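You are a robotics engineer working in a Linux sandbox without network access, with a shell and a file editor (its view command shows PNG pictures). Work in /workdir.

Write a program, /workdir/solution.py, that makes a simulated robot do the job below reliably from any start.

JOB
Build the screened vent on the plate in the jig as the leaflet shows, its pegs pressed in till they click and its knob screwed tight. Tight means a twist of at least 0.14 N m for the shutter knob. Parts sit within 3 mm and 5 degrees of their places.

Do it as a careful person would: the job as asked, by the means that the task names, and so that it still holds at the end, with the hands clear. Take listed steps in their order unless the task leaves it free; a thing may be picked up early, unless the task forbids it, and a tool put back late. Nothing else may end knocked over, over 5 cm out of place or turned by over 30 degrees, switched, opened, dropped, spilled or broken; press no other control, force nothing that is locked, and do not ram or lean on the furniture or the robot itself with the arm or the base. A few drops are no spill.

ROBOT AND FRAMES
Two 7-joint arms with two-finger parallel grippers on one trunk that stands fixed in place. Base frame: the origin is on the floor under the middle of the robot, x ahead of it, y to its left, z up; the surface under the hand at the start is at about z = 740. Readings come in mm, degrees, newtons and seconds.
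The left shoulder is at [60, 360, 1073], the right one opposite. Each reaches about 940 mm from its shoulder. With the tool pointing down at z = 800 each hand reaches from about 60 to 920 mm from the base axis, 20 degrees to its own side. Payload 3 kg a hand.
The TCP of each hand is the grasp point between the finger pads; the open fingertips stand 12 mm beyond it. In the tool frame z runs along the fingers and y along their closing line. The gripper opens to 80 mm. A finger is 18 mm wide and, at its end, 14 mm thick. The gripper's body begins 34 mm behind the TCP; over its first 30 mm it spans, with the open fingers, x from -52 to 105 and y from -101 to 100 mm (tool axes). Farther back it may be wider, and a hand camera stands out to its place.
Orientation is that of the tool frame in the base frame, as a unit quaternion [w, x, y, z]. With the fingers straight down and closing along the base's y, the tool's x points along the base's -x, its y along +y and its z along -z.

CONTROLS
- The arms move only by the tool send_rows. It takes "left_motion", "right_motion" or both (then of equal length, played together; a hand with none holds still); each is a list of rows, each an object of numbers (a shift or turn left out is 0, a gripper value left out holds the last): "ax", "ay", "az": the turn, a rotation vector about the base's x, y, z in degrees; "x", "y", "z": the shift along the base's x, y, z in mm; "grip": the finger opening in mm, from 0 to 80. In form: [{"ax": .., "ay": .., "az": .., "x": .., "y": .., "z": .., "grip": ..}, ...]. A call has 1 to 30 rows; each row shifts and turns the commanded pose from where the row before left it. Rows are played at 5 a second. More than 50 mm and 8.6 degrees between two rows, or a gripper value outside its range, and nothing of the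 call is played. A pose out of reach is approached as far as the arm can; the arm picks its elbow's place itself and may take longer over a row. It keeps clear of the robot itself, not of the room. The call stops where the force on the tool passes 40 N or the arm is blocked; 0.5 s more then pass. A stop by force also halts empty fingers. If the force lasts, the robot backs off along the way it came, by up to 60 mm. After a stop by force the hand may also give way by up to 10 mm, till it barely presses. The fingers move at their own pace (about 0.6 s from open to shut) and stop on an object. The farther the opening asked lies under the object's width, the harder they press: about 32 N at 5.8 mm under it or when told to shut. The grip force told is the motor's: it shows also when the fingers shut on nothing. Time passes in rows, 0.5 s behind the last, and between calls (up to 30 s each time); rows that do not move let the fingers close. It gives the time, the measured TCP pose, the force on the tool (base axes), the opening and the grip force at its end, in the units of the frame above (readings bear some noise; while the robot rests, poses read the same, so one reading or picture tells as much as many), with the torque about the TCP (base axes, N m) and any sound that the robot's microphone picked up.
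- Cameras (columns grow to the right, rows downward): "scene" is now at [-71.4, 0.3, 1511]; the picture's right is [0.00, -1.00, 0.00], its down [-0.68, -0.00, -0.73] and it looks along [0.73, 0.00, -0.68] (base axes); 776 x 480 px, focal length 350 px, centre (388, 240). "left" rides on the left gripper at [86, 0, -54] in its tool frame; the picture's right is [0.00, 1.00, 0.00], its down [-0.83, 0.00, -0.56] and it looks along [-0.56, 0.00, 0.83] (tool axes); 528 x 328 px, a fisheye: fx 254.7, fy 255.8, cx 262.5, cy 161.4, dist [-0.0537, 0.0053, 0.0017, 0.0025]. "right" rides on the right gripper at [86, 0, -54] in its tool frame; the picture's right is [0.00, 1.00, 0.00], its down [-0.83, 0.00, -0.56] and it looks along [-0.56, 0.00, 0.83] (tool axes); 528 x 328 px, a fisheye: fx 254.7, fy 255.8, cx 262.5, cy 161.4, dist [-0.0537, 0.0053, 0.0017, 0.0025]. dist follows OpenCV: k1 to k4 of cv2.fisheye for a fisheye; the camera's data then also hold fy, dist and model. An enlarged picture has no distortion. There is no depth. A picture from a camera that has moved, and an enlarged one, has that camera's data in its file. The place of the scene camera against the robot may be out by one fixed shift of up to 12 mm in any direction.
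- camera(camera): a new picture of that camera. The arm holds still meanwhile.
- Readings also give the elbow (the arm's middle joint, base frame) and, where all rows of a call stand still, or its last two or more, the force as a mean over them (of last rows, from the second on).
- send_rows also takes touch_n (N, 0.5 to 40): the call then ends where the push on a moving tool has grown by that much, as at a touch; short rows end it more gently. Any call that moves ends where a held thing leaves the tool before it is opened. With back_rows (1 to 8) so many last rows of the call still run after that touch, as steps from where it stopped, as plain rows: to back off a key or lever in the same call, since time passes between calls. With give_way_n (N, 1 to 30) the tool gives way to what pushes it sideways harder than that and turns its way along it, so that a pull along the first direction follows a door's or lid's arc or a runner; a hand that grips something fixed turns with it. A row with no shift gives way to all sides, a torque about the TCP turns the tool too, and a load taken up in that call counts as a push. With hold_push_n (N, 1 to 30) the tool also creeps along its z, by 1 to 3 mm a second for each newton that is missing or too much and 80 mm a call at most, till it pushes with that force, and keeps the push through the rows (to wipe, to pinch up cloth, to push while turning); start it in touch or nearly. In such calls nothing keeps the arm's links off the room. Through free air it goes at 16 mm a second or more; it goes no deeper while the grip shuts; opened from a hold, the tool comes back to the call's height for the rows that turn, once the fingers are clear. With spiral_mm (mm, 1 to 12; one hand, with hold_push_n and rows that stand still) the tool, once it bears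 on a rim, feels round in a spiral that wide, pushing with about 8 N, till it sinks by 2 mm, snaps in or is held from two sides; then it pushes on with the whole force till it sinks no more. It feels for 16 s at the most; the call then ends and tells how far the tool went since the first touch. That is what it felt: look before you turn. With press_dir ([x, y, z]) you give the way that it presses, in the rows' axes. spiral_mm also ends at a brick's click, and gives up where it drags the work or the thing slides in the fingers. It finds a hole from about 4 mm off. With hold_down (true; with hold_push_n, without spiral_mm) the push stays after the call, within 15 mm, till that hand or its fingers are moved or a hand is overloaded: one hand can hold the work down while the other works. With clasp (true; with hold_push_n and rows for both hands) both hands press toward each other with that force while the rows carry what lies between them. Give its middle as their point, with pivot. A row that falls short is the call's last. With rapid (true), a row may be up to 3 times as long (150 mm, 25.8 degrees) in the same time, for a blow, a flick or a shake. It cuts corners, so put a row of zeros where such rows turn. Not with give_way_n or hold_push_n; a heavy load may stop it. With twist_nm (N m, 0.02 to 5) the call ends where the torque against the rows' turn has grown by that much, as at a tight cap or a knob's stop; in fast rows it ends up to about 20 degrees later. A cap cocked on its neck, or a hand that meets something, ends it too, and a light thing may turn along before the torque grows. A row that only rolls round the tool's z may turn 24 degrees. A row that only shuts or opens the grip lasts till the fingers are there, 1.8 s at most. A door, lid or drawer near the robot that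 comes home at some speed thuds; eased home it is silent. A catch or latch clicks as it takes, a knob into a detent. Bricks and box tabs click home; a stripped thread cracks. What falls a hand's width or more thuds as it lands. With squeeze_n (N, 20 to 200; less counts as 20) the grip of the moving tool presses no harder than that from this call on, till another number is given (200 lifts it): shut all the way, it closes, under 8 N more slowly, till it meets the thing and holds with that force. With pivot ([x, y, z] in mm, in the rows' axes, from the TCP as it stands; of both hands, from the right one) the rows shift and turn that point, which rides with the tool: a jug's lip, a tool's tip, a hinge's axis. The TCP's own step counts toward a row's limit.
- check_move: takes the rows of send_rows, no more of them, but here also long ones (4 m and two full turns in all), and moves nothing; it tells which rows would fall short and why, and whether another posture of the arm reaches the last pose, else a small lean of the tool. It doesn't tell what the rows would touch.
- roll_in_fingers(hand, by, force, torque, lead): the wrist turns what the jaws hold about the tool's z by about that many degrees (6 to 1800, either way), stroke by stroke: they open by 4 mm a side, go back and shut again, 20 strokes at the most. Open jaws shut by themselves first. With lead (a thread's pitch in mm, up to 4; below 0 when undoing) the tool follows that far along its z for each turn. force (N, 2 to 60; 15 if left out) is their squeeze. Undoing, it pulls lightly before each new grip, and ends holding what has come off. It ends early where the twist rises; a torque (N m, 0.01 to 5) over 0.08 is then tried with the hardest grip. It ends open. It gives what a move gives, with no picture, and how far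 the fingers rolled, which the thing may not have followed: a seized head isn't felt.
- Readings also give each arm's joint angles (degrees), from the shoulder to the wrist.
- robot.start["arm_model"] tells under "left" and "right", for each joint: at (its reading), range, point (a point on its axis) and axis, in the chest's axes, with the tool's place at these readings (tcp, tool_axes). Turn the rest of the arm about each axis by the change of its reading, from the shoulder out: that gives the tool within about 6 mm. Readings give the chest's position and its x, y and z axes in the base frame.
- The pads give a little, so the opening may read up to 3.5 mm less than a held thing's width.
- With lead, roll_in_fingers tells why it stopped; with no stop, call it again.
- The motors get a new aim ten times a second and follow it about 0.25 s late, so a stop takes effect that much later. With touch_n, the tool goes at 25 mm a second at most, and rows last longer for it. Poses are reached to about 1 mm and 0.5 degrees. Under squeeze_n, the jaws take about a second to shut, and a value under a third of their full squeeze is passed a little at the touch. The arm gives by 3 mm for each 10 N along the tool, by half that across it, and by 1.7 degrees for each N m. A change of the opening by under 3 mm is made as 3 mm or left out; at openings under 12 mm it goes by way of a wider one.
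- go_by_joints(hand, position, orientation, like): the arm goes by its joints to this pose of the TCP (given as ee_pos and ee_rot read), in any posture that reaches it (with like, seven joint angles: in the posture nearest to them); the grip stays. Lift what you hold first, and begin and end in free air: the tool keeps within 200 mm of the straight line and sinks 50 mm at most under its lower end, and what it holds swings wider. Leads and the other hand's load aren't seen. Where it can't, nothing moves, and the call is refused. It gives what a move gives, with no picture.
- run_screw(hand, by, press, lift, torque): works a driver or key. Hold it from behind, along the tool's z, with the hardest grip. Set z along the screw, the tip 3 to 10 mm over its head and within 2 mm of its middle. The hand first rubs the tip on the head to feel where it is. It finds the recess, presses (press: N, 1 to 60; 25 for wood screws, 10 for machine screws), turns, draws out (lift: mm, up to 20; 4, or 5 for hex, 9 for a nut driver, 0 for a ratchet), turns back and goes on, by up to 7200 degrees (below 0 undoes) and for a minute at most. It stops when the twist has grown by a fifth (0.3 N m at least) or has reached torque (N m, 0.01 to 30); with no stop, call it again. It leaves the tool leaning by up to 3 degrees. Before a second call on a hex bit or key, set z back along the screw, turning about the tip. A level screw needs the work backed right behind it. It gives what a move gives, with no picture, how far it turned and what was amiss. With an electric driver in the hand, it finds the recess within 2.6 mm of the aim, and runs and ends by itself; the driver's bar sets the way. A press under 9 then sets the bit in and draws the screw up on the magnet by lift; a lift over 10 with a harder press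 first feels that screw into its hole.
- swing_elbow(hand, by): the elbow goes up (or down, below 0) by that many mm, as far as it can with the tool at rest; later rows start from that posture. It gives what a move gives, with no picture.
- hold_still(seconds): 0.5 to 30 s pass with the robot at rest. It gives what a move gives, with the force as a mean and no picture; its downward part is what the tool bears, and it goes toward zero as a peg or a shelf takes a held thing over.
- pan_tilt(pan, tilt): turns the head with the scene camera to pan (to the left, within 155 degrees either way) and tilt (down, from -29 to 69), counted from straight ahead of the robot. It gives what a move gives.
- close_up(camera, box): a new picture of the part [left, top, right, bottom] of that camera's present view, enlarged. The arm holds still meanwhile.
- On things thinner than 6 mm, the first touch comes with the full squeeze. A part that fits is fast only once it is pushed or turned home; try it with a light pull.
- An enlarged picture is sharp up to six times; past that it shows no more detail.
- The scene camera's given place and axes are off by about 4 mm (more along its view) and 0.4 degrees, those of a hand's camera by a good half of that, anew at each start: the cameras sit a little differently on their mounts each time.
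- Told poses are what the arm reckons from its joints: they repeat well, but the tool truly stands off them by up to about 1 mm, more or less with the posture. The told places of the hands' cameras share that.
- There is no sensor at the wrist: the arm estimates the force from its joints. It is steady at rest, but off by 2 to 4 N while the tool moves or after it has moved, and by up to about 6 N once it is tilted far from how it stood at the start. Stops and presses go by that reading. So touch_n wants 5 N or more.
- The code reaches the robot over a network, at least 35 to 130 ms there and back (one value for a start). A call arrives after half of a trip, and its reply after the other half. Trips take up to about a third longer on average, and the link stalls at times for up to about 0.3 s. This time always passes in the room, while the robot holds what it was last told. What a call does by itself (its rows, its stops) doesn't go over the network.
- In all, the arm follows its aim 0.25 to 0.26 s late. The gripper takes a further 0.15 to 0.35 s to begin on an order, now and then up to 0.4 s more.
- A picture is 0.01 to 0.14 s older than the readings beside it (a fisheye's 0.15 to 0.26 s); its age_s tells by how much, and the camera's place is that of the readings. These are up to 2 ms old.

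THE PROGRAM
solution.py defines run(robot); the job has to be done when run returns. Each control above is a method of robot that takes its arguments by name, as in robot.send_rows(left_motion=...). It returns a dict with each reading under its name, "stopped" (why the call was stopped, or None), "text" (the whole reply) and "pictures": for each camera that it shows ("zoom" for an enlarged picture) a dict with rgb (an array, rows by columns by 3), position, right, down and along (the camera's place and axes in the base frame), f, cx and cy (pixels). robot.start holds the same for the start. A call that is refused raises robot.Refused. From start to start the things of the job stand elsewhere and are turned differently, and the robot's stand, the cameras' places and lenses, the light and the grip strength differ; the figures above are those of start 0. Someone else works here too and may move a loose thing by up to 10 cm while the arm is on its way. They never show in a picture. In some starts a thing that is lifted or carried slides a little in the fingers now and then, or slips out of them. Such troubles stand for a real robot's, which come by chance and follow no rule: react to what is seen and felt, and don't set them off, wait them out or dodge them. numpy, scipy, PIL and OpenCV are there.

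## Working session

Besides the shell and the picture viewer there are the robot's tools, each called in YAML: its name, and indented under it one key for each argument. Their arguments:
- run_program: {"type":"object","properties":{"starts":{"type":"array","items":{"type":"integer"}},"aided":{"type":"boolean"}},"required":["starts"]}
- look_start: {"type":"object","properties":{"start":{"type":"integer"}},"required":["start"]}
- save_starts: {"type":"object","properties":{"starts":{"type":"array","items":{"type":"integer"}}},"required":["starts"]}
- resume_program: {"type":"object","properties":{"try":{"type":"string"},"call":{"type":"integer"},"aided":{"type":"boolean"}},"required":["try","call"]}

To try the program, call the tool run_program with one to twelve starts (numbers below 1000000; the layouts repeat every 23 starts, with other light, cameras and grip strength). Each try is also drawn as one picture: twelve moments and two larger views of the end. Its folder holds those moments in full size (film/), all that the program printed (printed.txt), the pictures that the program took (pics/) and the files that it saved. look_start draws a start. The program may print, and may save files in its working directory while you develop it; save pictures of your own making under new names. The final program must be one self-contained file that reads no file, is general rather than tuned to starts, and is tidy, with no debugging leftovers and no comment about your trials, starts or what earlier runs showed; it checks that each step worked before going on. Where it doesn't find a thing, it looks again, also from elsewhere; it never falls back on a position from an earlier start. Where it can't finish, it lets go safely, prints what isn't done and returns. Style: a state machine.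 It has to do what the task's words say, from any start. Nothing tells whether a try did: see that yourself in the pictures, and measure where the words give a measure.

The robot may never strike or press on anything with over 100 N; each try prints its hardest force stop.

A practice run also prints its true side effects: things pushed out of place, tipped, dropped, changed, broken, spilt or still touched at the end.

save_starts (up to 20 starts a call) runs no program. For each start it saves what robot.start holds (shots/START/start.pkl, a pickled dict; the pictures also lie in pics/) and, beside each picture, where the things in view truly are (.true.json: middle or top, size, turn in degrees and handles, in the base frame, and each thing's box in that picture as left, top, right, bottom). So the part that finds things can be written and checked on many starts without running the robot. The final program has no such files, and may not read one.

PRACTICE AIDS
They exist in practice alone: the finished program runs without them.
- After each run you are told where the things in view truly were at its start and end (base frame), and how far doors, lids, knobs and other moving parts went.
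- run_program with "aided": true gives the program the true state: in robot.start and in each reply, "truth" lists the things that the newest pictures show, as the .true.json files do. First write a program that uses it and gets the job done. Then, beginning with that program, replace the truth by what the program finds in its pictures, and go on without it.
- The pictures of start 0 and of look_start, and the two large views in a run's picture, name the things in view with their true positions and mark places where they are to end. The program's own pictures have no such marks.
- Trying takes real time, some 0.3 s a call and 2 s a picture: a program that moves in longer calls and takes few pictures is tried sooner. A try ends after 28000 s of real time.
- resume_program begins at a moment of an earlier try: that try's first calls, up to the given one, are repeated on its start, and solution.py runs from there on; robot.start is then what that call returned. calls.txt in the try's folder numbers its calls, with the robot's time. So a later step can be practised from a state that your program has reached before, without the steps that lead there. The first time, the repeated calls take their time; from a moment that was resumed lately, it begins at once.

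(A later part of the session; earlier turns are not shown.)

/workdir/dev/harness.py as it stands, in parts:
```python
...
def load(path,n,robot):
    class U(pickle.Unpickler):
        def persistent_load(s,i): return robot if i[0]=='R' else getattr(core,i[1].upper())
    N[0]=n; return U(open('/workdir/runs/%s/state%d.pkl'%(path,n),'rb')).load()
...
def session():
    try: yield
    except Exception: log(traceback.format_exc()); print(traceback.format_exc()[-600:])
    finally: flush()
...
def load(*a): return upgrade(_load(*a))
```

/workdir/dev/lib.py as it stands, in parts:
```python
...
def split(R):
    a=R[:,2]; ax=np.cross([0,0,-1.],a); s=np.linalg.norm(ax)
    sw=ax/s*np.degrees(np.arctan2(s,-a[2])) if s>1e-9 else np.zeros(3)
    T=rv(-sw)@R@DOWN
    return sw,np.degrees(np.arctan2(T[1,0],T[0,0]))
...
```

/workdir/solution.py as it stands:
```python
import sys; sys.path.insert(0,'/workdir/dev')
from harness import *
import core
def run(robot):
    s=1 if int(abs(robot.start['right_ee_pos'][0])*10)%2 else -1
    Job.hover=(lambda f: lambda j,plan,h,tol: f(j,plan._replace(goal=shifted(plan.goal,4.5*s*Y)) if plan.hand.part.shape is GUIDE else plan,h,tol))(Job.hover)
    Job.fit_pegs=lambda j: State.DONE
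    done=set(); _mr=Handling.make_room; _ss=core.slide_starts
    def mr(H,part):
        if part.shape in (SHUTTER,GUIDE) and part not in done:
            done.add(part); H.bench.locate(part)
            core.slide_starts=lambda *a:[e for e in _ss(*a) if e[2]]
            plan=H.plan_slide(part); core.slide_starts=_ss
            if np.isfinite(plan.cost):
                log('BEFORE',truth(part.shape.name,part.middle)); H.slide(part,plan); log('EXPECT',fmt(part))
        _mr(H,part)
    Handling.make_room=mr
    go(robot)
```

run_program:
  starts: [112,12,3]
  aided: true

```text
start 112: the program ran to its end; ended at 618 s after 302 calls; force stops 0; side effects: none; picture: runs/049_start112/film.png
truly, at the start (base frame, mm): insect screen middle [810.0, 88.0, 756.0], turned 0.0 degrees; slotted shutter middle [859.0, 236.0, 761.0], turned 65.0 degrees; rebated guide middle [876.0, -348.0, 749.0], turned 34.0 degrees; rebated guide middle [560.0, -330.0, 749.0], turned 64.0 degrees; headed peg middle [586.0, -148.0, 747.0], turned -73.0 degrees; headed peg middle [596.0, -30.0, 747.0], turned -85.0 degrees; headed peg middle [637.0, -105.0, 747.0], turned -166.0 degrees; headed peg middle [696.0, -409.0, 747.0], turned 92.0 degrees; shutter knob middle [707.0, -276.0, 758.0], turned -31.0 degrees
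truly, at the end (base frame, mm): insect screen middle [810.0, -130.0, 765.0], turned 90.0 degrees; slotted shutter middle [811.0, -131.0, 779.0], turned 90.0 degrees; rebated guide middle [771.0, -130.0, 777.0], turned 90.0 degrees; rebated guide middle [850.0, -130.0, 777.0], turned -90.0 degrees; headed peg middle [586.0, -148.0, 747.0], turned -73.0 degrees; headed peg middle [596.0, -30.0, 747.0], turned -85.0 degrees; headed peg middle [637.0, -105.0, 747.0], turned -166.0 degrees; headed peg middle [696.0, -409.0, 747.0], turned 92.0 degrees; shutter knob middle [478.0, -166.0, 758.0], turned -30.0 degrees
The vent is built.

start 12: the program ran to its end; ended at 975 s after 476 calls; force stops 0; side effects: none; picture: runs/049_start12/film.png
truly, at the start (base frame, mm): insect screen middle [810.0, 188.0, 756.0], turned 0.0 degrees; slotted shutter middle [833.0, 337.0, 761.0], turned 65.0 degrees; rebated guide middle [784.0, -210.0, 749.0], turned 179.0 degrees; rebated guide middle [886.0, -399.0, 749.0], turned -90.0 degrees; headed peg middle [698.0, -48.0, 747.0], turned 18.0 degrees; headed peg middle [751.0, 122.0, 747.0], turned 106.0 degrees; headed peg middle [553.0, -101.0, 747.0], turned 118.0 degrees; headed peg middle [652.0, -133.0, 747.0], turned 88.0 degrees; shutter knob middle [663.0, 161.0, 758.0], turned -85.0 degrees
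truly, at the end (base frame, mm): insect screen middle [810.0, -30.0, 765.0], turned -90.0 degrees; slotted shutter middle [811.0, -29.0, 779.0], turned 90.0 degrees; rebated guide middle [850.0, -30.0, 777.0], turned -90.0 degrees; rebated guide middle [771.0, -30.0, 777.0], turned 90.0 degrees; headed peg middle [477.0, -40.0, 747.0], turned 36.0 degrees; headed peg middle [464.0, 57.0, 747.0], turned 101.0 degrees; headed peg middle [553.0, -101.0, 747.0], turned 118.0 degrees; headed peg middle [652.0, -133.0, 747.0], turned 88.0 degrees; shutter knob middle [663.0, 161.0, 758.0], turned -85.0 degrees
the shutter: stopped in row 7 (left hand): the held thing left the tool; the commanded pose is now the measured one
The vent is built.

start 3: the program ran to its end; ended at 657 s after 318 calls; force stops 0; side effects: none; picture: runs/049_start3/film.png
truly, at the start (base frame, mm): insect screen middle [810.0, 188.0, 756.0], turned 0.0 degrees; slotted shutter middle [897.0, 292.0, 753.0], turned -59.0 degrees; rebated guide middle [800.0, -225.0, 749.0], turned 0.0 degrees; rebated guide middle [742.0, -372.0, 749.0], turned 135.0 degrees; headed peg middle [801.0, 256.0, 752.0], turned -32.0 degrees; headed peg middle [587.0, -202.0, 747.0], turned -57.0 degrees; headed peg middle [574.0, 1.0, 747.0], turned -164.0 degrees; headed peg middle [655.0, 102.0, 750.0], turned 72.0 degrees; shutter knob middle [780.0, 122.0, 758.0], turned -176.0 degrees; vent plate middle [810.0, -30.0, 760.0], turned -90.0 degrees
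truly, at the end (base frame, mm): insect screen middle [810.0, -30.0, 765.0], turned -90.0 degrees; slotted shutter middle [811.0, -30.0, 779.0], turned -90.0 degrees; rebated guide middle [770.0, -30.0, 777.0], turned 90.0 degrees; rebated guide middle [850.0, -30.0, 777.0], turned -90.0 degrees; headed peg middle [801.0, 256.0, 752.0], turned -32.0 degrees; headed peg middle [587.0, -202.0, 747.0], turned -57.0 degrees; headed peg middle [574.0, 1.0, 747.0], turned -164.0 degrees; headed peg middle [480.0, 41.0, 747.0], turned -35.0 degrees; shutter knob middle [479.0, 165.0, 758.0], turned -176.0 degrees
The vent is built.
```

```bash
cd /workdir && for s in 112 12 3; do echo == $s; grep -E -A5 "BEFORE|EXPECT" runs/049_start$s/log.txt | grep -E "BEFORE|EXPECT|seen 2|sliding" | cut -c1-170; grep -E "height|TROUBLE|STATE" runs/049_start$s/log.txt | awk '{printf "%s ", $2" "$3} END{print ""}'; done
```

```text
== 112
 256   BEFORE [876.0, -348.0, 749.0] yaw34.0 tilt0 [740.0, 758.0]
 265   EXPECT guide<857.9 -359.5 740.0 y34.1 z[0.0, 0.0, 1.0]>
 270       seen 2 Fit 0.61/0.72 <858.6 -358.9 739.4 y34.1 z[0.0, -0.0, 1.0]> [859.0, -358.0, 749.0] yaw34.0 tilt0 [740.0, 758.0]
STATE SURVEY STATE SCREEN height 1.2 STATE SCREEN STATE SCREEN STATE SHUTTER height -0.7 STATE SHUTTER STATE CLEAR STATE CLEAR STATE FAR_GUIDE height 9.1 height 8.0 height 8.0 height 2.0 STATE FAR_GUIDE STATE NEAR_GUIDE height 7.1 height 6.9 height 6.8 height 5.7 STATE NEAR_GUIDE STATE PEGS 
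== 12
 277   BEFORE [784.0, -210.0, 749.0] yaw179.0 tilt0 [740.0, 758.0]
 286   EXPECT guide<766.3 -221.7 740.0 y-180.8 z[-0.0, -0.0, 1.0]>
 291       seen 2 Fit 0.66/0.77 <775.8 -215.8 741.1 y-180.7 z[-0.0, -0.0, 1.0]> [776.0, -216.0, 749.0] yaw179.0 tilt0 [740.0, 758.0]
 430   BEFORE [886.0, -399.0, 749.0] yaw-90.0 tilt0 [740.0, 758.0]
 439   EXPECT guide<833.9 -400.1 740.0 y-90.0 z[-0.0, 0.0, 1.0]>
 444       seen 2 Fit 0.56/0.59 <861.9 -397.3 740.4 y-83.1 z[-0.0, 0.0, 1.0]> [862.0, -397.0, 749.0] yaw-83.0 tilt0 [740.0, 758.0]
STATE SURVEY STATE SCREEN height 2.2 STATE SCREEN STATE SCREEN STATE SHUTTER TROUBLE stopped STATE SHUTTER height -0.6 STATE SHUTTER STATE CLEAR STATE CLEAR STATE CLEAR STATE FAR_GUIDE height 3.0 STATE FAR_GUIDE height 3.5 STATE FAR_GUIDE STATE NEAR_GUIDE height 4.0 STATE NEAR_GUIDE STATE PEGS 
== 3
 203   BEFORE [742.0, -372.0, 749.0] yaw135.0 tilt0 [740.0, 758.0]
 212   EXPECT guide<762.7 -373.0 740.0 y-224.3 z[-0.0, -0.0, 1.0]>
 217       seen 2 Fit 0.64/0.68 <759.9 -374.8 740.2 y-224.4 z[-0.0, -0.0, 1.0]> [761.0, -374.0, 749.0] yaw135.0 tilt0 [740.0, 758.0]
 270   BEFORE [800.0, -225.0, 749.0] yaw0.0 tilt0 [740.0, 758.0]
 279   EXPECT guide<818.7 -236.4 740.0 y0.1 z[0.0, -0.0, 1.0]>
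 284       seen 2 Fit 0.63/0.72 <816.7 -236.8 739.5 y-0.0 z[-0.0, -0.0, 1.0]> [818.0, -236.0, 749.0] yaw0.0 tilt0 [740.0, 758.0]
STATE SURVEY STATE SCREEN height 2.9 STATE SCREEN STATE SCREEN STATE SHUTTER height 0.4 STATE SHUTTER STATE CLEAR STATE CLEAR STATE CLEAR STATE FAR_GUIDE height 8.3 height 8.3 height 7.9 height 1.7 STATE FAR_GUIDE STATE NEAR_GUIDE height 6.2 height 6.2 height 6.2 height 4.9 STATE NEAR_GUIDE STATE PEGS 
```

```bash
cd /workdir && python dev/build.py && cp solution.py dev/sol_v4.py && rm -rf dev/src_v4 && cp -r src dev/src_v4 && wc -l solution.py && python -c "import ast;ast.parse(open('solution.py').read())" && grep -n -E "open\(|import |log\(|truth" solution.py | head -20
```

```text
2055 lines
2055 solution.py
6:import collections
7:import contextlib
8:import enum
9:import itertools
10:from typing import NamedTuple
12:import cv2
13:import numpy as np
14:from scipy import fft, ndimage
15:from scipy.spatial.transform import Rotation
```

run_program:
  starts: [200,201,202,203,204,205,206,207,208,209,210,211]

```text
start 200: the program ran to its end; ended at 1579 s after 718 calls; force stops 0; side effects: none; picture: runs/050_start200/film.png
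truly, at the start (base frame, mm): insect screen middle [810.0, 188.0, 756.0], turned 0.0 degrees; slotted shutter middle [794.0, 268.0, 765.0], turned 21.0 degrees; rebated guide middle [631.0, -239.0, 749.0], turned 103.0 degrees; rebated guide middle [826.0, -411.0, 749.0], turned -32.0 degrees; headed peg middle [600.0, 124.0, 747.0], turned 133.0 degrees; headed peg middle [713.0, 125.0, 747.0], turned 2.0 degrees; headed peg middle [636.0, 217.0, 747.0], turned 161.0 degrees; headed peg middle [631.0, -36.0, 747.0], turned -172.0 degrees; shutter knob middle [680.0, 148.0, 758.0], turned 146.0 degrees; vent plate middle [810.0, -30.0, 760.0], turned -90.0 degrees; leaflet middle [1021.0, -48.0, 873.0], turned -85.0 degrees
truly, at the end (base frame, mm): insect screen middle [810.0, -30.0, 765.0], turned -90.0 degrees; slotted shutter middle [810.0, -30.0, 779.0], turned -90.0 degrees; rebated guide middle [850.0, -30.0, 777.0], turned -90.0 degrees; rebated guide middle [770.0, -30.0, 777.0], turned 90.0 degrees; headed peg middle [853.0, -115.0, 778.0], turned -110.0 degrees; headed peg middle [767.0, -115.0, 777.0], turned -123.0 degrees; headed peg middle [853.0, 55.0, 777.0], turned 131.0 degrees; headed peg middle [767.0, 55.0, 777.0], turned -173.0 degrees; shutter knob middle [810.0, -30.0, 797.0], turned -34.0 degrees
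The vent is built.

start 201: the program ran to its end; ended at 1800 s after 867 calls; force stops 0; side effects: none; picture: runs/050_start201/film.png
truly, at the start (base frame, mm): insect screen middle [810.0, 288.0, 756.0], turned 0.0 degrees; slotted shutter middle [675.0, 341.0, 751.0], turned 97.0 degrees; rebated guide middle [743.0, -123.0, 749.0], turned 0.0 degrees; rebated guide middle [808.0, -299.0, 749.0], turned 28.0 degrees; headed peg middle [581.0, 55.0, 747.0], turned 174.0 degrees; headed peg middle [525.0, -110.0, 747.0], turned -153.0 degrees; headed peg middle [605.0, 214.0, 747.0], turned 126.0 degrees; headed peg middle [670.0, -57.0, 747.0], turned -88.0 degrees; shutter knob middle [739.0, 222.0, 758.0], turned -89.0 degrees; vent plate middle [810.0, 70.0, 760.0], turned -90.0 degrees
truly, at the end (base frame, mm): insect screen middle [810.0, 70.0, 765.0], turned 90.0 degrees; slotted shutter middle [810.0, 70.0, 779.0], turned -90.0 degrees; rebated guide middle [850.0, 70.0, 777.0], turned -90.0 degrees; rebated guide middle [770.0, 70.0, 777.0], turned 90.0 degrees; headed peg middle [767.0, 155.0, 777.0], turned -161.0 degrees; headed peg middle [853.0, -15.0, 777.0], turned 170.0 degrees; headed peg middle [767.0, -15.0, 777.0], turned 179.0 degrees; headed peg middle [853.0, 155.0, 777.0], turned 89.0 degrees; shutter knob middle [810.0, 70.0, 797.0], turned 97.0 degrees
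the screen: stopped in row 13 (left hand): the held thing left the tool; the commanded pose is now the measured one
the pegs: the fingers met something beside the peg
the pegs: the fingers met something beside the peg
The vent is built.

start 202: the program ran to its end; ended at 4766 s after 2121 calls; force stops 0; side effects: none; picture: runs/050_start202/film.png
truly, at the start (base frame, mm): insect screen middle [810.0, 288.0, 756.0], turned 0.0 degrees; slotted shutter middle [879.0, 409.0, 761.0], turned 6.0 degrees; rebated guide middle [791.0, -118.0, 749.0], turned 2.0 degrees; rebated guide middle [845.0, -188.0, 749.0], turned 176.0 degrees; headed peg middle [693.0, 370.0, 747.0], turned 122.0 degrees; headed peg middle [823.0, 236.0, 749.0], turned -83.0 degrees; headed peg middle [655.0, -44.0, 747.0], turned -96.0 degrees; headed peg middle [624.0, 164.0, 747.0], turned 131.0 degrees; shutter knob middle [749.0, -292.0, 758.0], turned -68.0 degrees
truly, at the end (base frame, mm): insect screen middle [810.0, 70.0, 765.0], turned -90.0 degrees; slotted shutter middle [811.0, 70.0, 779.0], turned -90.0 degrees; rebated guide middle [850.0, 70.0, 777.0], turned -90.0 degrees; rebated guide middle [771.0, 70.0, 777.0], turned 90.0 degrees; headed peg middle [602.0, 359.0, 761.0], turned 115.0 degrees; headed peg middle [475.0, 231.0, 761.0], turned 165.0 degrees; headed peg middle [853.0, -15.0, 777.0], turned -132.0 degrees; headed peg middle [853.0, 155.0, 777.0], turned 111.0 degrees; shutter knob middle [749.0, -292.0, 758.0], turned -68.0 degrees
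clearing the room round the jig: the fingers missed the peg
clearing the room round the jig: stopped in row 22 (left hand): the held thing left the tool; the commanded pose is now the measured one
the near guide: stopped in row 7 (right hand): the held thing left the tool; the commanded pose is now the measured one
the pegs: stopped in row 20 (left hand): the held thing left the tool; the commanded pose is now the measured one
the pegs: a peg is missing
the pegs: a peg is missing
the pegs: a peg is missing
the pegs: a peg is missing
the pegs: a peg is missing
the pegs: the peg cannot be taken where it lies
the pegs: the peg cannot be taken where it lies
the pegs: the peg cannot be taken where it lies
the pegs: the peg is no longer where it was
the pegs: the peg cannot be taken where it lies
the pegs: the peg cannot be taken where it lies
the pegs: the peg cannot be taken where it lies
Not done: the pegs, the knob, tightening the knob, the last check

start 203: the program ran to its end; ended at 1553 s after 685 calls; force stops 1, the hardest at 40 N; side effects: none; picture: runs/050_start203/film.png
truly, at the start (base frame, mm): insect screen middle [810.0, 188.0, 756.0], turned 0.0 degrees; slotted shutter middle [842.0, 358.0, 758.0], turned -136.0 degrees; rebated guide middle [797.0, -227.0, 749.0], turned -7.0 degrees; rebated guide middle [734.0, -381.0, 749.0], turned 21.0 degrees; headed peg middle [605.0, -115.0, 747.0], turned 84.0 degrees; headed peg middle [562.0, -25.0, 747.0], turned -146.0 degrees; headed peg middle [643.0, 21.0, 747.0], turned -151.0 degrees; headed peg middle [611.0, 82.0, 747.0], turned -156.0 degrees; shutter knob middle [700.0, 46.0, 758.0], turned -18.0 degrees; vent plate middle [810.0, -30.0, 760.0], turned -90.0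 degrees
truly, at the end (base frame, mm): insect screen middle [810.0, -30.0, 765.0], turned -90.0 degrees; slotted shutter middle [810.0, -29.0, 779.0], turned 90.0 degrees; rebated guide middle [850.0, -31.0, 777.0], turned -90.0 degrees; rebated guide middle [770.0, -30.0, 777.0], turned 90.0 degrees; headed peg middle [853.0, 55.0, 777.0], turned 124.0 degrees; headed peg middle [767.0, -115.0, 778.0], turned -108.0 degrees; headed peg middle [767.0, 55.0, 777.0], turned -170.0 degrees; headed peg middle [853.0, -115.0, 777.0], turned -109.0 degrees; shutter knob middle [810.0, -29.0, 797.0], turned 168.0 degrees
clearing the room round the jig: stopped in row 14 (left hand): the held thing left the tool; the commanded pose is now the measured one
The vent is built.

start 204: the program ran to its end; ended at 1456 s after 713 calls; force stops 0; side effects: none; picture: runs/050_start204/film.png
truly, at the start (base frame, mm): insect screen middle [810.0, 88.0, 756.0], turned 0.0 degrees; slotted shutter middle [859.0, 236.0, 761.0], turned 65.0 degrees; rebated guide middle [876.0, -348.0, 749.0], turned 34.0 degrees; rebated guide middle [560.0, -330.0, 749.0], turned 64.0 degrees; headed peg middle [586.0, -148.0, 747.0], turned -73.0 degrees; headed peg middle [596.0, -30.0, 747.0], turned -85.0 degrees; headed peg middle [637.0, -105.0, 747.0], turned -166.0 degrees; headed peg middle [696.0, -409.0, 747.0], turned 92.0 degrees; shutter knob middle [707.0, -276.0, 758.0], turned -31.0 degrees
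truly, at the end (base frame, mm): insect screen middle [810.0, -130.0, 765.0], turned 90.0 degrees; slotted shutter middle [810.0, -131.0, 779.0], turned 90.0 degrees; rebated guide middle [770.0, -130.0, 777.0], turned 90.0 degrees; rebated guide middle [850.0, -130.0, 777.0], turned -90.0 degrees; headed peg middle [853.0, -45.0, 777.0], turned 156.0 degrees; headed peg middle [767.0, -215.0, 777.0], turned -132.0 degrees; headed peg middle [767.0, -45.0, 777.0], turned 169.0 degrees; headed peg middle [853.0, -215.0, 778.0], turned -141.0 degrees; shutter knob middle [810.0, -131.0, 797.0], turned 104.0 degrees
the shutter: the shutter is no longer where it was
The vent is built.

start 205: the program ran to its end; ended at 1495 s after 709 calls; force stops 1, the hardest at 40 N; side effects: none; picture: runs/050_start205/film.png
truly, at the start (base frame, mm): insect screen middle [810.0, 88.0, 756.0], turned 0.0 degrees; slotted shutter middle [779.0, 244.0, 758.0], turned 165.0 degrees; rebated guide middle [800.0, -325.0, 749.0], turned 0.0 degrees; rebated guide middle [939.0, -426.0, 749.0], turned 160.0 degrees; headed peg middle [640.0, -221.0, 747.0], turned -82.0 degrees; headed peg middle [551.0, -180.0, 747.0], turned -121.0 degrees; headed peg middle [819.0, -291.0, 747.0], turned -84.0 degrees; headed peg middle [652.0, -292.0, 747.0], turned -152.0 degrees; shutter knob middle [584.0, 36.0, 758.0], turned 69.0 degrees
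truly, at the end (base frame, mm): insect screen middle [810.0, -130.0, 765.0], turned 90.0 degrees; slotted shutter middle [810.0, -130.0, 779.0], turned -90.0 degrees; rebated guide middle [770.0, -130.0, 777.0], turned 90.0 degrees; rebated guide middle [850.0, -131.0, 777.0], turned -90.0 degrees; headed peg middle [853.0, -45.0, 777.0], turned 107.0 degrees; headed peg middle [767.0, -215.0, 777.0], turned -110.0 degrees; headed peg middle [853.0, -215.0, 778.0], turned 90.0 degrees; headed peg middle [767.0, -45.0, 777.0], turned 170.0 degrees; shutter knob middle [810.0, -130.0, 797.0], turned -156.0 degrees
clearing the room round the jig: the fingers missed the peg
The vent is built.

start 206: the program ran to its end; ended at 1415 s after 674 calls; force stops 0; side effects: none; picture: runs/050_start206/film.png
truly, at the start (base frame, mm): insect screen middle [810.0, 238.0, 756.0], turned 0.0 degrees; slotted shutter middle [840.0, 366.0, 763.0], turned 54.0 degrees; rebated guide middle [802.0, -168.0, 749.0], turned 1.0 degrees; rebated guide middle [808.0, -268.0, 749.0], turned 14.0 degrees; headed peg middle [602.0, 14.0, 747.0], turned -95.0 degrees; headed peg middle [623.0, -63.0, 747.0], turned 124.0 degrees; headed peg middle [605.0, -133.0, 747.0], turned 31.0 degrees; headed peg middle [698.0, 70.0, 747.0], turned 165.0 degrees; shutter knob middle [678.0, -83.0, 758.0], turned 16.0 degrees; vent plate middle [810.0, 20.0, 760.0], turned -90.0 degrees
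truly, at the end (base frame, mm): insect screen middle [810.0, 20.0, 765.0], turned -90.0 degrees; slotted shutter middle [811.0, 20.0, 779.0], turned -90.0 degrees; rebated guide middle [850.0, 20.0, 777.0], turned -90.0 degrees; rebated guide middle [771.0, 20.0, 777.0], turned 90.0 degrees; headed peg middle [388.0, 538.0, 747.0], turned -64.0 degrees; headed peg middle [767.0, -65.0, 777.0], turned -152.0 degrees; headed peg middle [853.0, -65.0, 777.0], turned -143.0 degrees; headed peg middle [853.0, 105.0, 777.0], turned -79.0 degrees; shutter knob middle [478.0, -56.0, 758.0], turned 18.0 degrees
the shutter: stopped in row 16 (left hand): the held thing left the tool; the commanded pose is now the measured one
clearing the room round the jig: stopped in row 7 (left hand): the held thing left the tool; the commanded pose is now the measured one
clearing the room round the jig: the knob is no longer where it was
the pegs: stopped in row 29 (right hand): the held thing left the tool; the commanded pose is now the measured one
the pegs: go_by_joints was refused: it found no way there; nothing moved
getting clear: go_by_joints was refused: it found no way there; nothing moved
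getting clear: go_by_joints was refused: it found no way there; nothing moved
getting clear: go_by_joints was refused: it found no way there; nothing moved
Not done: the pegs, the knob, tightening the knob, the last check

start 207: the program ran to its end; ended at 1403 s after 629 calls; force stops 0; side effects: none; picture: runs/050_start207/film.png
truly, at the start (base frame, mm): insect screen middle [810.0, 188.0, 756.0], turned 0.0 degrees; slotted shutter middle [726.0, 310.0, 759.0], turned 122.0 degrees; rebated guide middle [778.0, -210.0, 749.0], turned -4.0 degrees; rebated guide middle [844.0, -379.0, 749.0], turned 128.0 degrees; headed peg middle [572.0, -110.0, 747.0], turned -136.0 degrees; headed peg middle [591.0, -180.0, 747.0], turned -86.0 degrees; headed peg middle [593.0, 170.0, 747.0], turned -179.0 degrees; headed peg middle [700.0, -29.0, 747.0], turned -73.0 degrees; shutter knob middle [657.0, -303.0, 758.0], turned -9.0 degrees; vent plate middle [810.0, -30.0, 760.0], turned -90.0 degrees
truly, at the end (base frame, mm): insect screen middle [810.0, -31.0, 765.0], turned -90.0 degrees; slotted shutter middle [810.0, -30.0, 779.0], turned -91.0 degrees; rebated guide middle [770.0, -30.0, 777.0], turned 90.0 degrees; rebated guide middle [850.0, -30.0, 777.0], turned -90.0 degrees; headed peg middle [767.0, -115.0, 777.0], turned 167.0 degrees; headed peg middle [853.0, 55.0, 777.0], turned 103.0 degrees; headed peg middle [767.0, 55.0, 777.0], turned -167.0 degrees; headed peg middle [853.0, -115.0, 777.0], turned -72.0 degrees; shutter knob middle [810.0, -30.0, 797.0], turned 170.0 degrees
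The vent is built.

start 208: the program ran to its end; ended at 1466 s after 668 calls; force stops 0; side effects: none; picture: runs/050_start208/film.png
truly, at the start (base frame, mm): insect screen middle [810.0, 188.0, 756.0], turned 0.0 degrees; slotted shutter middle [802.0, 299.0, 765.0], turned 171.0 degrees; rebated guide middle [744.0, -237.0, 749.0], turned -7.0 degrees; rebated guide middle [770.0, -346.0, 749.0], turned -177.0 degrees; headed peg middle [501.0, -7.0, 747.0], turned 150.0 degrees; headed peg middle [655.0, -167.0, 747.0], turned -167.0 degrees; headed peg middle [679.0, 106.0, 749.0], turned 37.0 degrees; headed peg middle [754.0, 148.0, 747.0], turned 149.0 degrees; shutter knob middle [615.0, 34.0, 758.0], turned -25.0 degrees; vent plate middle [810.0, -30.0, 760.0], turned -90.0 degrees
truly, at the end (base frame, mm): insect screen middle [810.0, -30.0, 765.0], turned -90.0 degrees; slotted shutter middle [810.0, -29.0, 779.0], turned 90.0 degrees; rebated guide middle [850.0, -30.0, 777.0], turned -90.0 degrees; rebated guide middle [770.0, -30.0, 777.0], turned 90.0 degrees; headed peg middle [767.0, 55.0, 777.0], turned -170.0 degrees; headed peg middle [853.0, 55.0, 777.0], turned 94.0 degrees; headed peg middle [853.0, -115.0, 778.0], turned -122.0 degrees; headed peg middle [767.0, -115.0, 777.0], turned -106.0 degrees; shutter knob middle [810.0, -29.0, 797.0], turned 155.0 degrees
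The vent is built.

start 209: the program ran to its end; ended at 1377 s after 640 calls; force stops 0; side effects: none; picture: runs/050_start209/film.png
truly, at the start (base frame, mm): insect screen middle [810.0, 288.0, 756.0], turned 0.0 degrees; slotted shutter middle [758.0, 427.0, 761.0], turned 117.0 degrees; rebated guide middle [765.0, -151.0, 749.0], turned 13.0 degrees; rebated guide middle [853.0, -237.0, 749.0], turned 2.0 degrees; headed peg middle [558.0, -61.0, 747.0], turned 176.0 degrees; headed peg middle [659.0, -64.0, 747.0], turned -129.0 degrees; headed peg middle [697.0, 94.0, 747.0], turned -23.0 degrees; headed peg middle [625.0, 275.0, 747.0], turned 112.0 degrees; shutter knob middle [586.0, 78.0, 758.0], turned 37.0 degrees; vent plate middle [810.0, 70.0, 760.0], turned -90.0 degrees
truly, at the end (base frame, mm): insect screen middle [810.0, 70.0, 765.0], turned -90.0 degrees; slotted shutter middle [810.0, 70.0, 779.0], turned -91.0 degrees; rebated guide middle [850.0, 70.0, 777.0], turned -90.0 degrees; rebated guide middle [770.0, 70.0, 777.0], turned 90.0 degrees; headed peg middle [767.0, 155.0, 777.0], turned -162.0 degrees; headed peg middle [853.0, -15.0, 777.0], turned 171.0 degrees; headed peg middle [853.0, 155.0, 777.0], turned 111.0 degrees; headed peg middle [767.0, -15.0, 777.0], turned -98.0 degrees; shutter knob middle [810.0, 70.0, 797.0], turned -144.0 degrees
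The vent is built.

start 210: the program ran to its end; ended at 1603 s after 750 calls; force stops 0; side effects: none; picture: runs/050_start210/film.png
truly, at the start (base frame, mm): insect screen middle [810.0, 188.0, 756.0], turned 0.0 degrees; slotted shutter middle [897.0, 292.0, 753.0], turned -59.0 degrees; rebated guide middle [800.0, -225.0, 749.0], turned 0.0 degrees; rebated guide middle [742.0, -372.0, 749.0], turned 135.0 degrees; headed peg middle [801.0, 256.0, 752.0], turned -32.0 degrees; headed peg middle [587.0, -202.0, 747.0], turned -57.0 degrees; headed peg middle [574.0, 1.0, 747.0], turned -164.0 degrees; headed peg middle [655.0, 102.0, 750.0], turned 72.0 degrees; shutter knob middle [780.0, 122.0, 758.0], turned -176.0 degrees; vent plate middle [810.0, -30.0, 760.0], turned -90.0 degrees
truly, at the end (base frame, mm): insect screen middle [810.0, -29.0, 765.0], turned -90.0 degrees; slotted shutter middle [810.0, -29.0, 779.0], turned -90.0 degrees; rebated guide middle [770.0, -30.0, 777.0], turned 90.0 degrees; rebated guide middle [850.0, -30.0, 777.0], turned -90.0 degrees; headed peg middle [767.0, 55.0, 777.0], turned -127.0 degrees; headed peg middle [853.0, -115.0, 777.0], turned 36.0 degrees; headed peg middle [853.0, 55.0, 777.0], turned 99.0 degrees; headed peg middle [767.0, -115.0, 777.0], turned -145.0 degrees; shutter knob middle [810.0, -29.0, 797.0], turned -6.0 degrees
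the pegs: stopped in row 8 (right hand): the held thing left the tool; the commanded pose is now the measured one
the knob: stopped in row 6 (left hand): the held thing left the tool; the commanded pose is now the measured one
The vent is built.

start 211: the program ran to its end; ended at 1585 s after 860 calls; force stops 1, the hardest at 40 N; side effects: none; picture: runs/050_start211/film.png
truly, at the start (base frame, mm): insect screen middle [810.0, 388.0, 756.0], turned 0.0 degrees; slotted shutter middle [790.0, 492.0, 765.0], turned -46.0 degrees; rebated guide middle [700.0, -37.0, 749.0], turned 8.0 degrees; rebated guide middle [800.0, -134.0, 749.0], turned 12.0 degrees; headed peg middle [662.0, 94.0, 749.0], turned -36.0 degrees; headed peg middle [667.0, 393.0, 747.0], turned -145.0 degrees; headed peg middle [751.0, 317.0, 754.0], turned 115.0 degrees; headed peg middle [625.0, 202.0, 747.0], turned -140.0 degrees; shutter knob middle [909.0, 194.0, 758.0], turned -14.0 degrees; vent plate middle [810.0, 170.0, 760.0], turned -90.0 degrees
truly, at the end (base frame, mm): insect screen middle [810.0, 170.0, 765.0], turned -90.0 degrees; slotted shutter middle [810.0, 170.0, 779.0], turned -89.0 degrees; rebated guide middle [850.0, 170.0, 777.0], turned -90.0 degrees; rebated guide middle [770.0, 170.0, 777.0], turned 90.0 degrees; headed peg middle [767.0, 84.0, 777.0], turned 166.0 degrees; headed peg middle [853.0, 85.0, 777.0], turned -153.0 degrees; headed peg middle [853.0, 255.0, 777.0], turned 90.0 degrees; headed peg middle [767.0, 254.0, 777.0], turned -149.0 degrees; shutter knob middle [810.0, 170.0, 797.0], turned 79.0 degrees
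The vent is built.
```

```bash
cd /workdir
tail -25 runs/050_start206/calls.txt | cut -c1-250; ls runs/050_start206 runs/050_start206/film; ls runs/050_start206/pics | tail -5; ls runs/050_start202/pics | wc -l
```

```text
646 1349.4 s close_up
647 1351.7 s send_rows
648 1351.7 s close_up
649 1353.9 s send_rows
650 1353.9 s close_up
651 1361.4 s send_rows
652 1366.4 s send_rows
653 1366.5 s close_up
654 1367.9 s send_rows
655 1370.1 s send_rows
656 1372.4 s send_rows
657 1373.4 s send_rows
658 1375.4 s send_rows
659 1375.4 s close_up
660 1377.5 s swing_elbow
661 1384.1 s send_rows
662 1385.4 s send_rows
663 1392.2 s send_rows
664 1398.8 s send_rows
665 1402.1 s send_rows
666 1403.6 s send_rows
667 1405.4 s send_rows
668 1406.7 s swing_elbow
669 1409.1 s send_rows
670 1414.7 s go_by_joints
runs/050_start206:
calls.txt
film
film.png
pics
printed.txt
solution.py

runs/050_start206/film:
00_0s.png
01_43s.png
02_96s.png
03_151s.png
04_227s.png
05_329s.png
06_462s.png
07_643s.png
08_893s.png
09_1046s.png
10_1228s.png
11_1415s.png
705_zoom.png
708_zoom.json
708_zoom.png
715_zoom.json
715_zoom.png
1842
```

View /workdir/runs/050_start206/film.png

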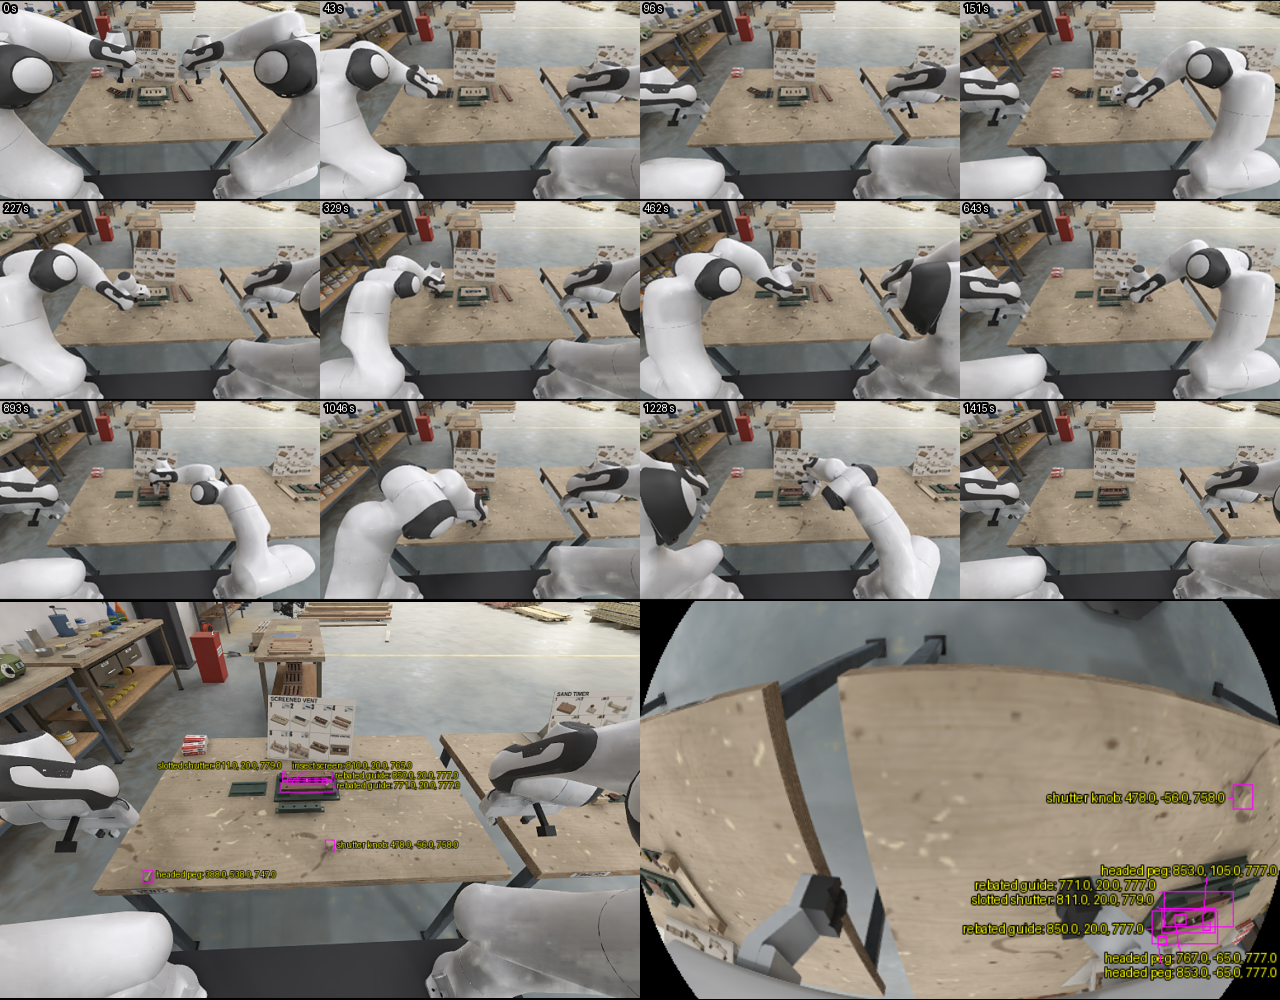

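View /workdir/runs/050_start202/film.png

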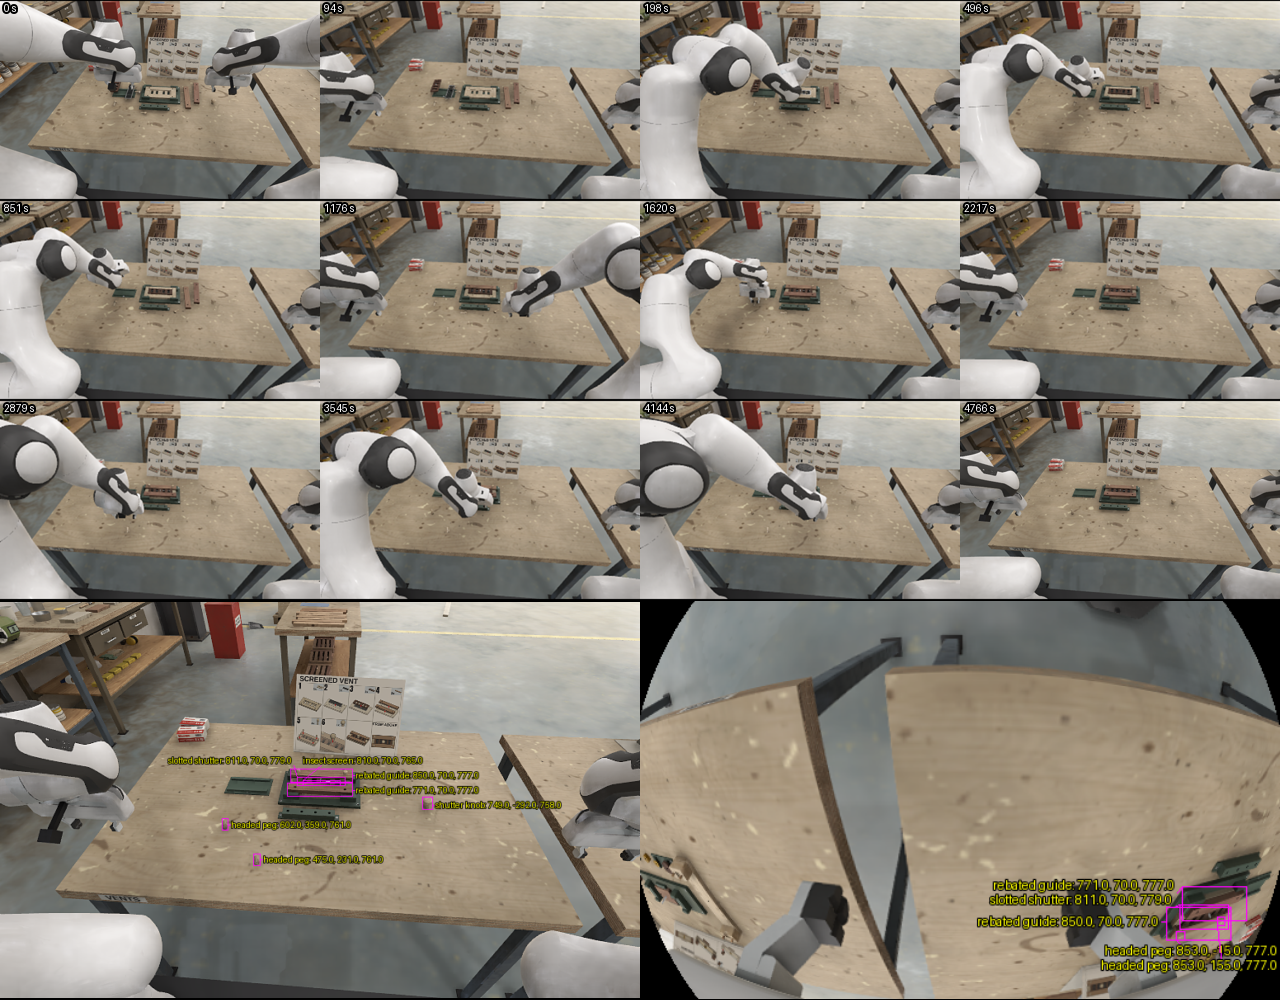

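```bash
cd /workdir && cat > solution.py <<'E'
import sys; sys.path.insert(0,'/workdir/dev')
from harness import *
def run(robot):
  with session():
    s=robot.start
    for h in ('left','right'): print(h,s[h+'_ee_pos'],s[h+'_ee_rot'],s[h+'_joint angles'],s[h+'_elbow'],s[h+'_finger_gap'])
    print(s['text'][:400])
    for like in ([0,0,0,130,0,50,0],None,[30,0,0,130,0,50,30]):
      for pos in ([380,540,980],[450,400,1100],[500,360,1000]):
        try:
            k=dict(like=like) if like else {}
            r=robot.go_by_joints(hand='left',position=pos,orientation=[0,0,1,0],**k); print('ok',like,pos,r['left_joint angles']); 
            if like: return
        except robot.Refused as e: print('refused',like,pos,e)
E
python - <<'E'
import json,glob
for f in sorted(glob.glob('/workdir/runs/050_start206/pics/*.json'),key=lambda f:int(f.split('/')[-1].split('_')[0]))[-5:]:
    d=json.load(open(f)); print(f.split('/')[-1],{k:d[k] for k in ('position','along')})
E
```

```text
701_zoom.json {'position': [741.6, -139.0, 973.9], 'along': [-0.169, 0.1377, -0.9759]}
703_zoom.json {'position': [666.0, -20.6, 931.0], 'along': [-0.3411, 0.0101, -0.94]}
705_zoom.json {'position': [634.2, -74.4, 929.5], 'along': [-0.3462, 0.0125, -0.9381]}
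708_zoom.json {'position': [506.0, -7.2, 806.9], 'along': [0.8819, -0.0532, -0.4683]}
715_zoom.json {'position': [509.2, -5.7, 788.6], 'along': [0.882, -0.054, -0.4681]}
```

resume_program:
  try: "050_start206"
  call: 663

```text
start 206: the program ran to its end; ended at 1397 s after 3 calls; force stops 0; side effects: wj vent peg0 is still touched; picture: runs/051_start206/film.png
truly, at the start (base frame, mm): insect screen middle [810.0, 238.0, 756.0], turned 0.0 degrees; slotted shutter middle [840.0, 366.0, 763.0], turned 54.0 degrees; rebated guide middle [802.0, -168.0, 749.0], turned 1.0 degrees; rebated guide middle [808.0, -268.0, 749.0], turned 14.0 degrees; headed peg middle [602.0, 14.0, 747.0], turned -95.0 degrees; headed peg middle [623.0, -63.0, 747.0], turned 124.0 degrees; headed peg middle [605.0, -133.0, 747.0], turned 31.0 degrees; headed peg middle [698.0, 70.0, 747.0], turned 165.0 degrees; shutter knob middle [678.0, -83.0, 758.0], turned 16.0 degrees; vent plate middle [810.0, 20.0, 760.0], turned -90.0 degrees
truly, at the end (base frame, mm): insect screen middle [810.0, 20.0, 765.0], turned -90.0 degrees; slotted shutter middle [811.0, 20.0, 779.0], turned -90.0 degrees; rebated guide middle [850.0, 20.0, 777.0], turned -90.0 degrees; rebated guide middle [771.0, 20.0, 777.0], turned 90.0 degrees; headed peg middle [508.0, 360.0, 986.0], turned -26.0 degrees; headed peg middle [767.0, -65.0, 777.0], turned -152.0 degrees; headed peg middle [853.0, -65.0, 777.0], turned -143.0 degrees; headed peg middle [853.0, 105.0, 777.0], turned -79.0 degrees; shutter knob middle [478.0, -56.0, 758.0], turned 18.0 degrees
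left [379.9, 538.7, 894.0] [-0.002, -0.001, 1.0, 0.0] [-139.2, 36.8, 100.9, 157.7, -55.1, 46.0, 9.5] [-21.0, 537.1, 1335.1] 14.9
right [380.4, -540.4, 980.2] [0.0, -0.001, 1.0, -0.001] [-24.8, -24.1, -4.8, 158.1, -2.8, 45.9, -27.3] [7.9, -344.0, 1395.1] 79.8
clock: 1392.0
left_ee_pos: [379.9, 538.7, 894.0]
left_ee_rot: [-0.002, -0.001, 1.0, 0.0]
left_contact_force: [-1.6, -2.0, 0.8]
left_torque: [0.36, 0.08, -0.09]
left_finger_gap: 14.9
left_finger_force: 24.2
left_joint angles: [-139.2, 36.8, 100.9, 157.7, -55.1, 46.0, 9.5]
left_elbow: [-21.0, 537.1, 1335.1]
right_ee_pos: [380.4, -540.4, 980.2]
right_ee_rot: [0.0, -0.001, 1.0, -0.001]
right_contact_f
refused [0, 0, 0, 130, 0, 50, 0] [380, 540, 980] it found no way there; nothing moved
refused [0, 0, 0, 130, 0, 50, 0] [450, 400, 1100] it found no way there; nothing moved
ok [0, 0, 0, 130, 0, 50, 0] [500, 360, 1000] [-4.0, -13.0, 4.0, 144.5, 1.1, 48.4, -0.9]
```

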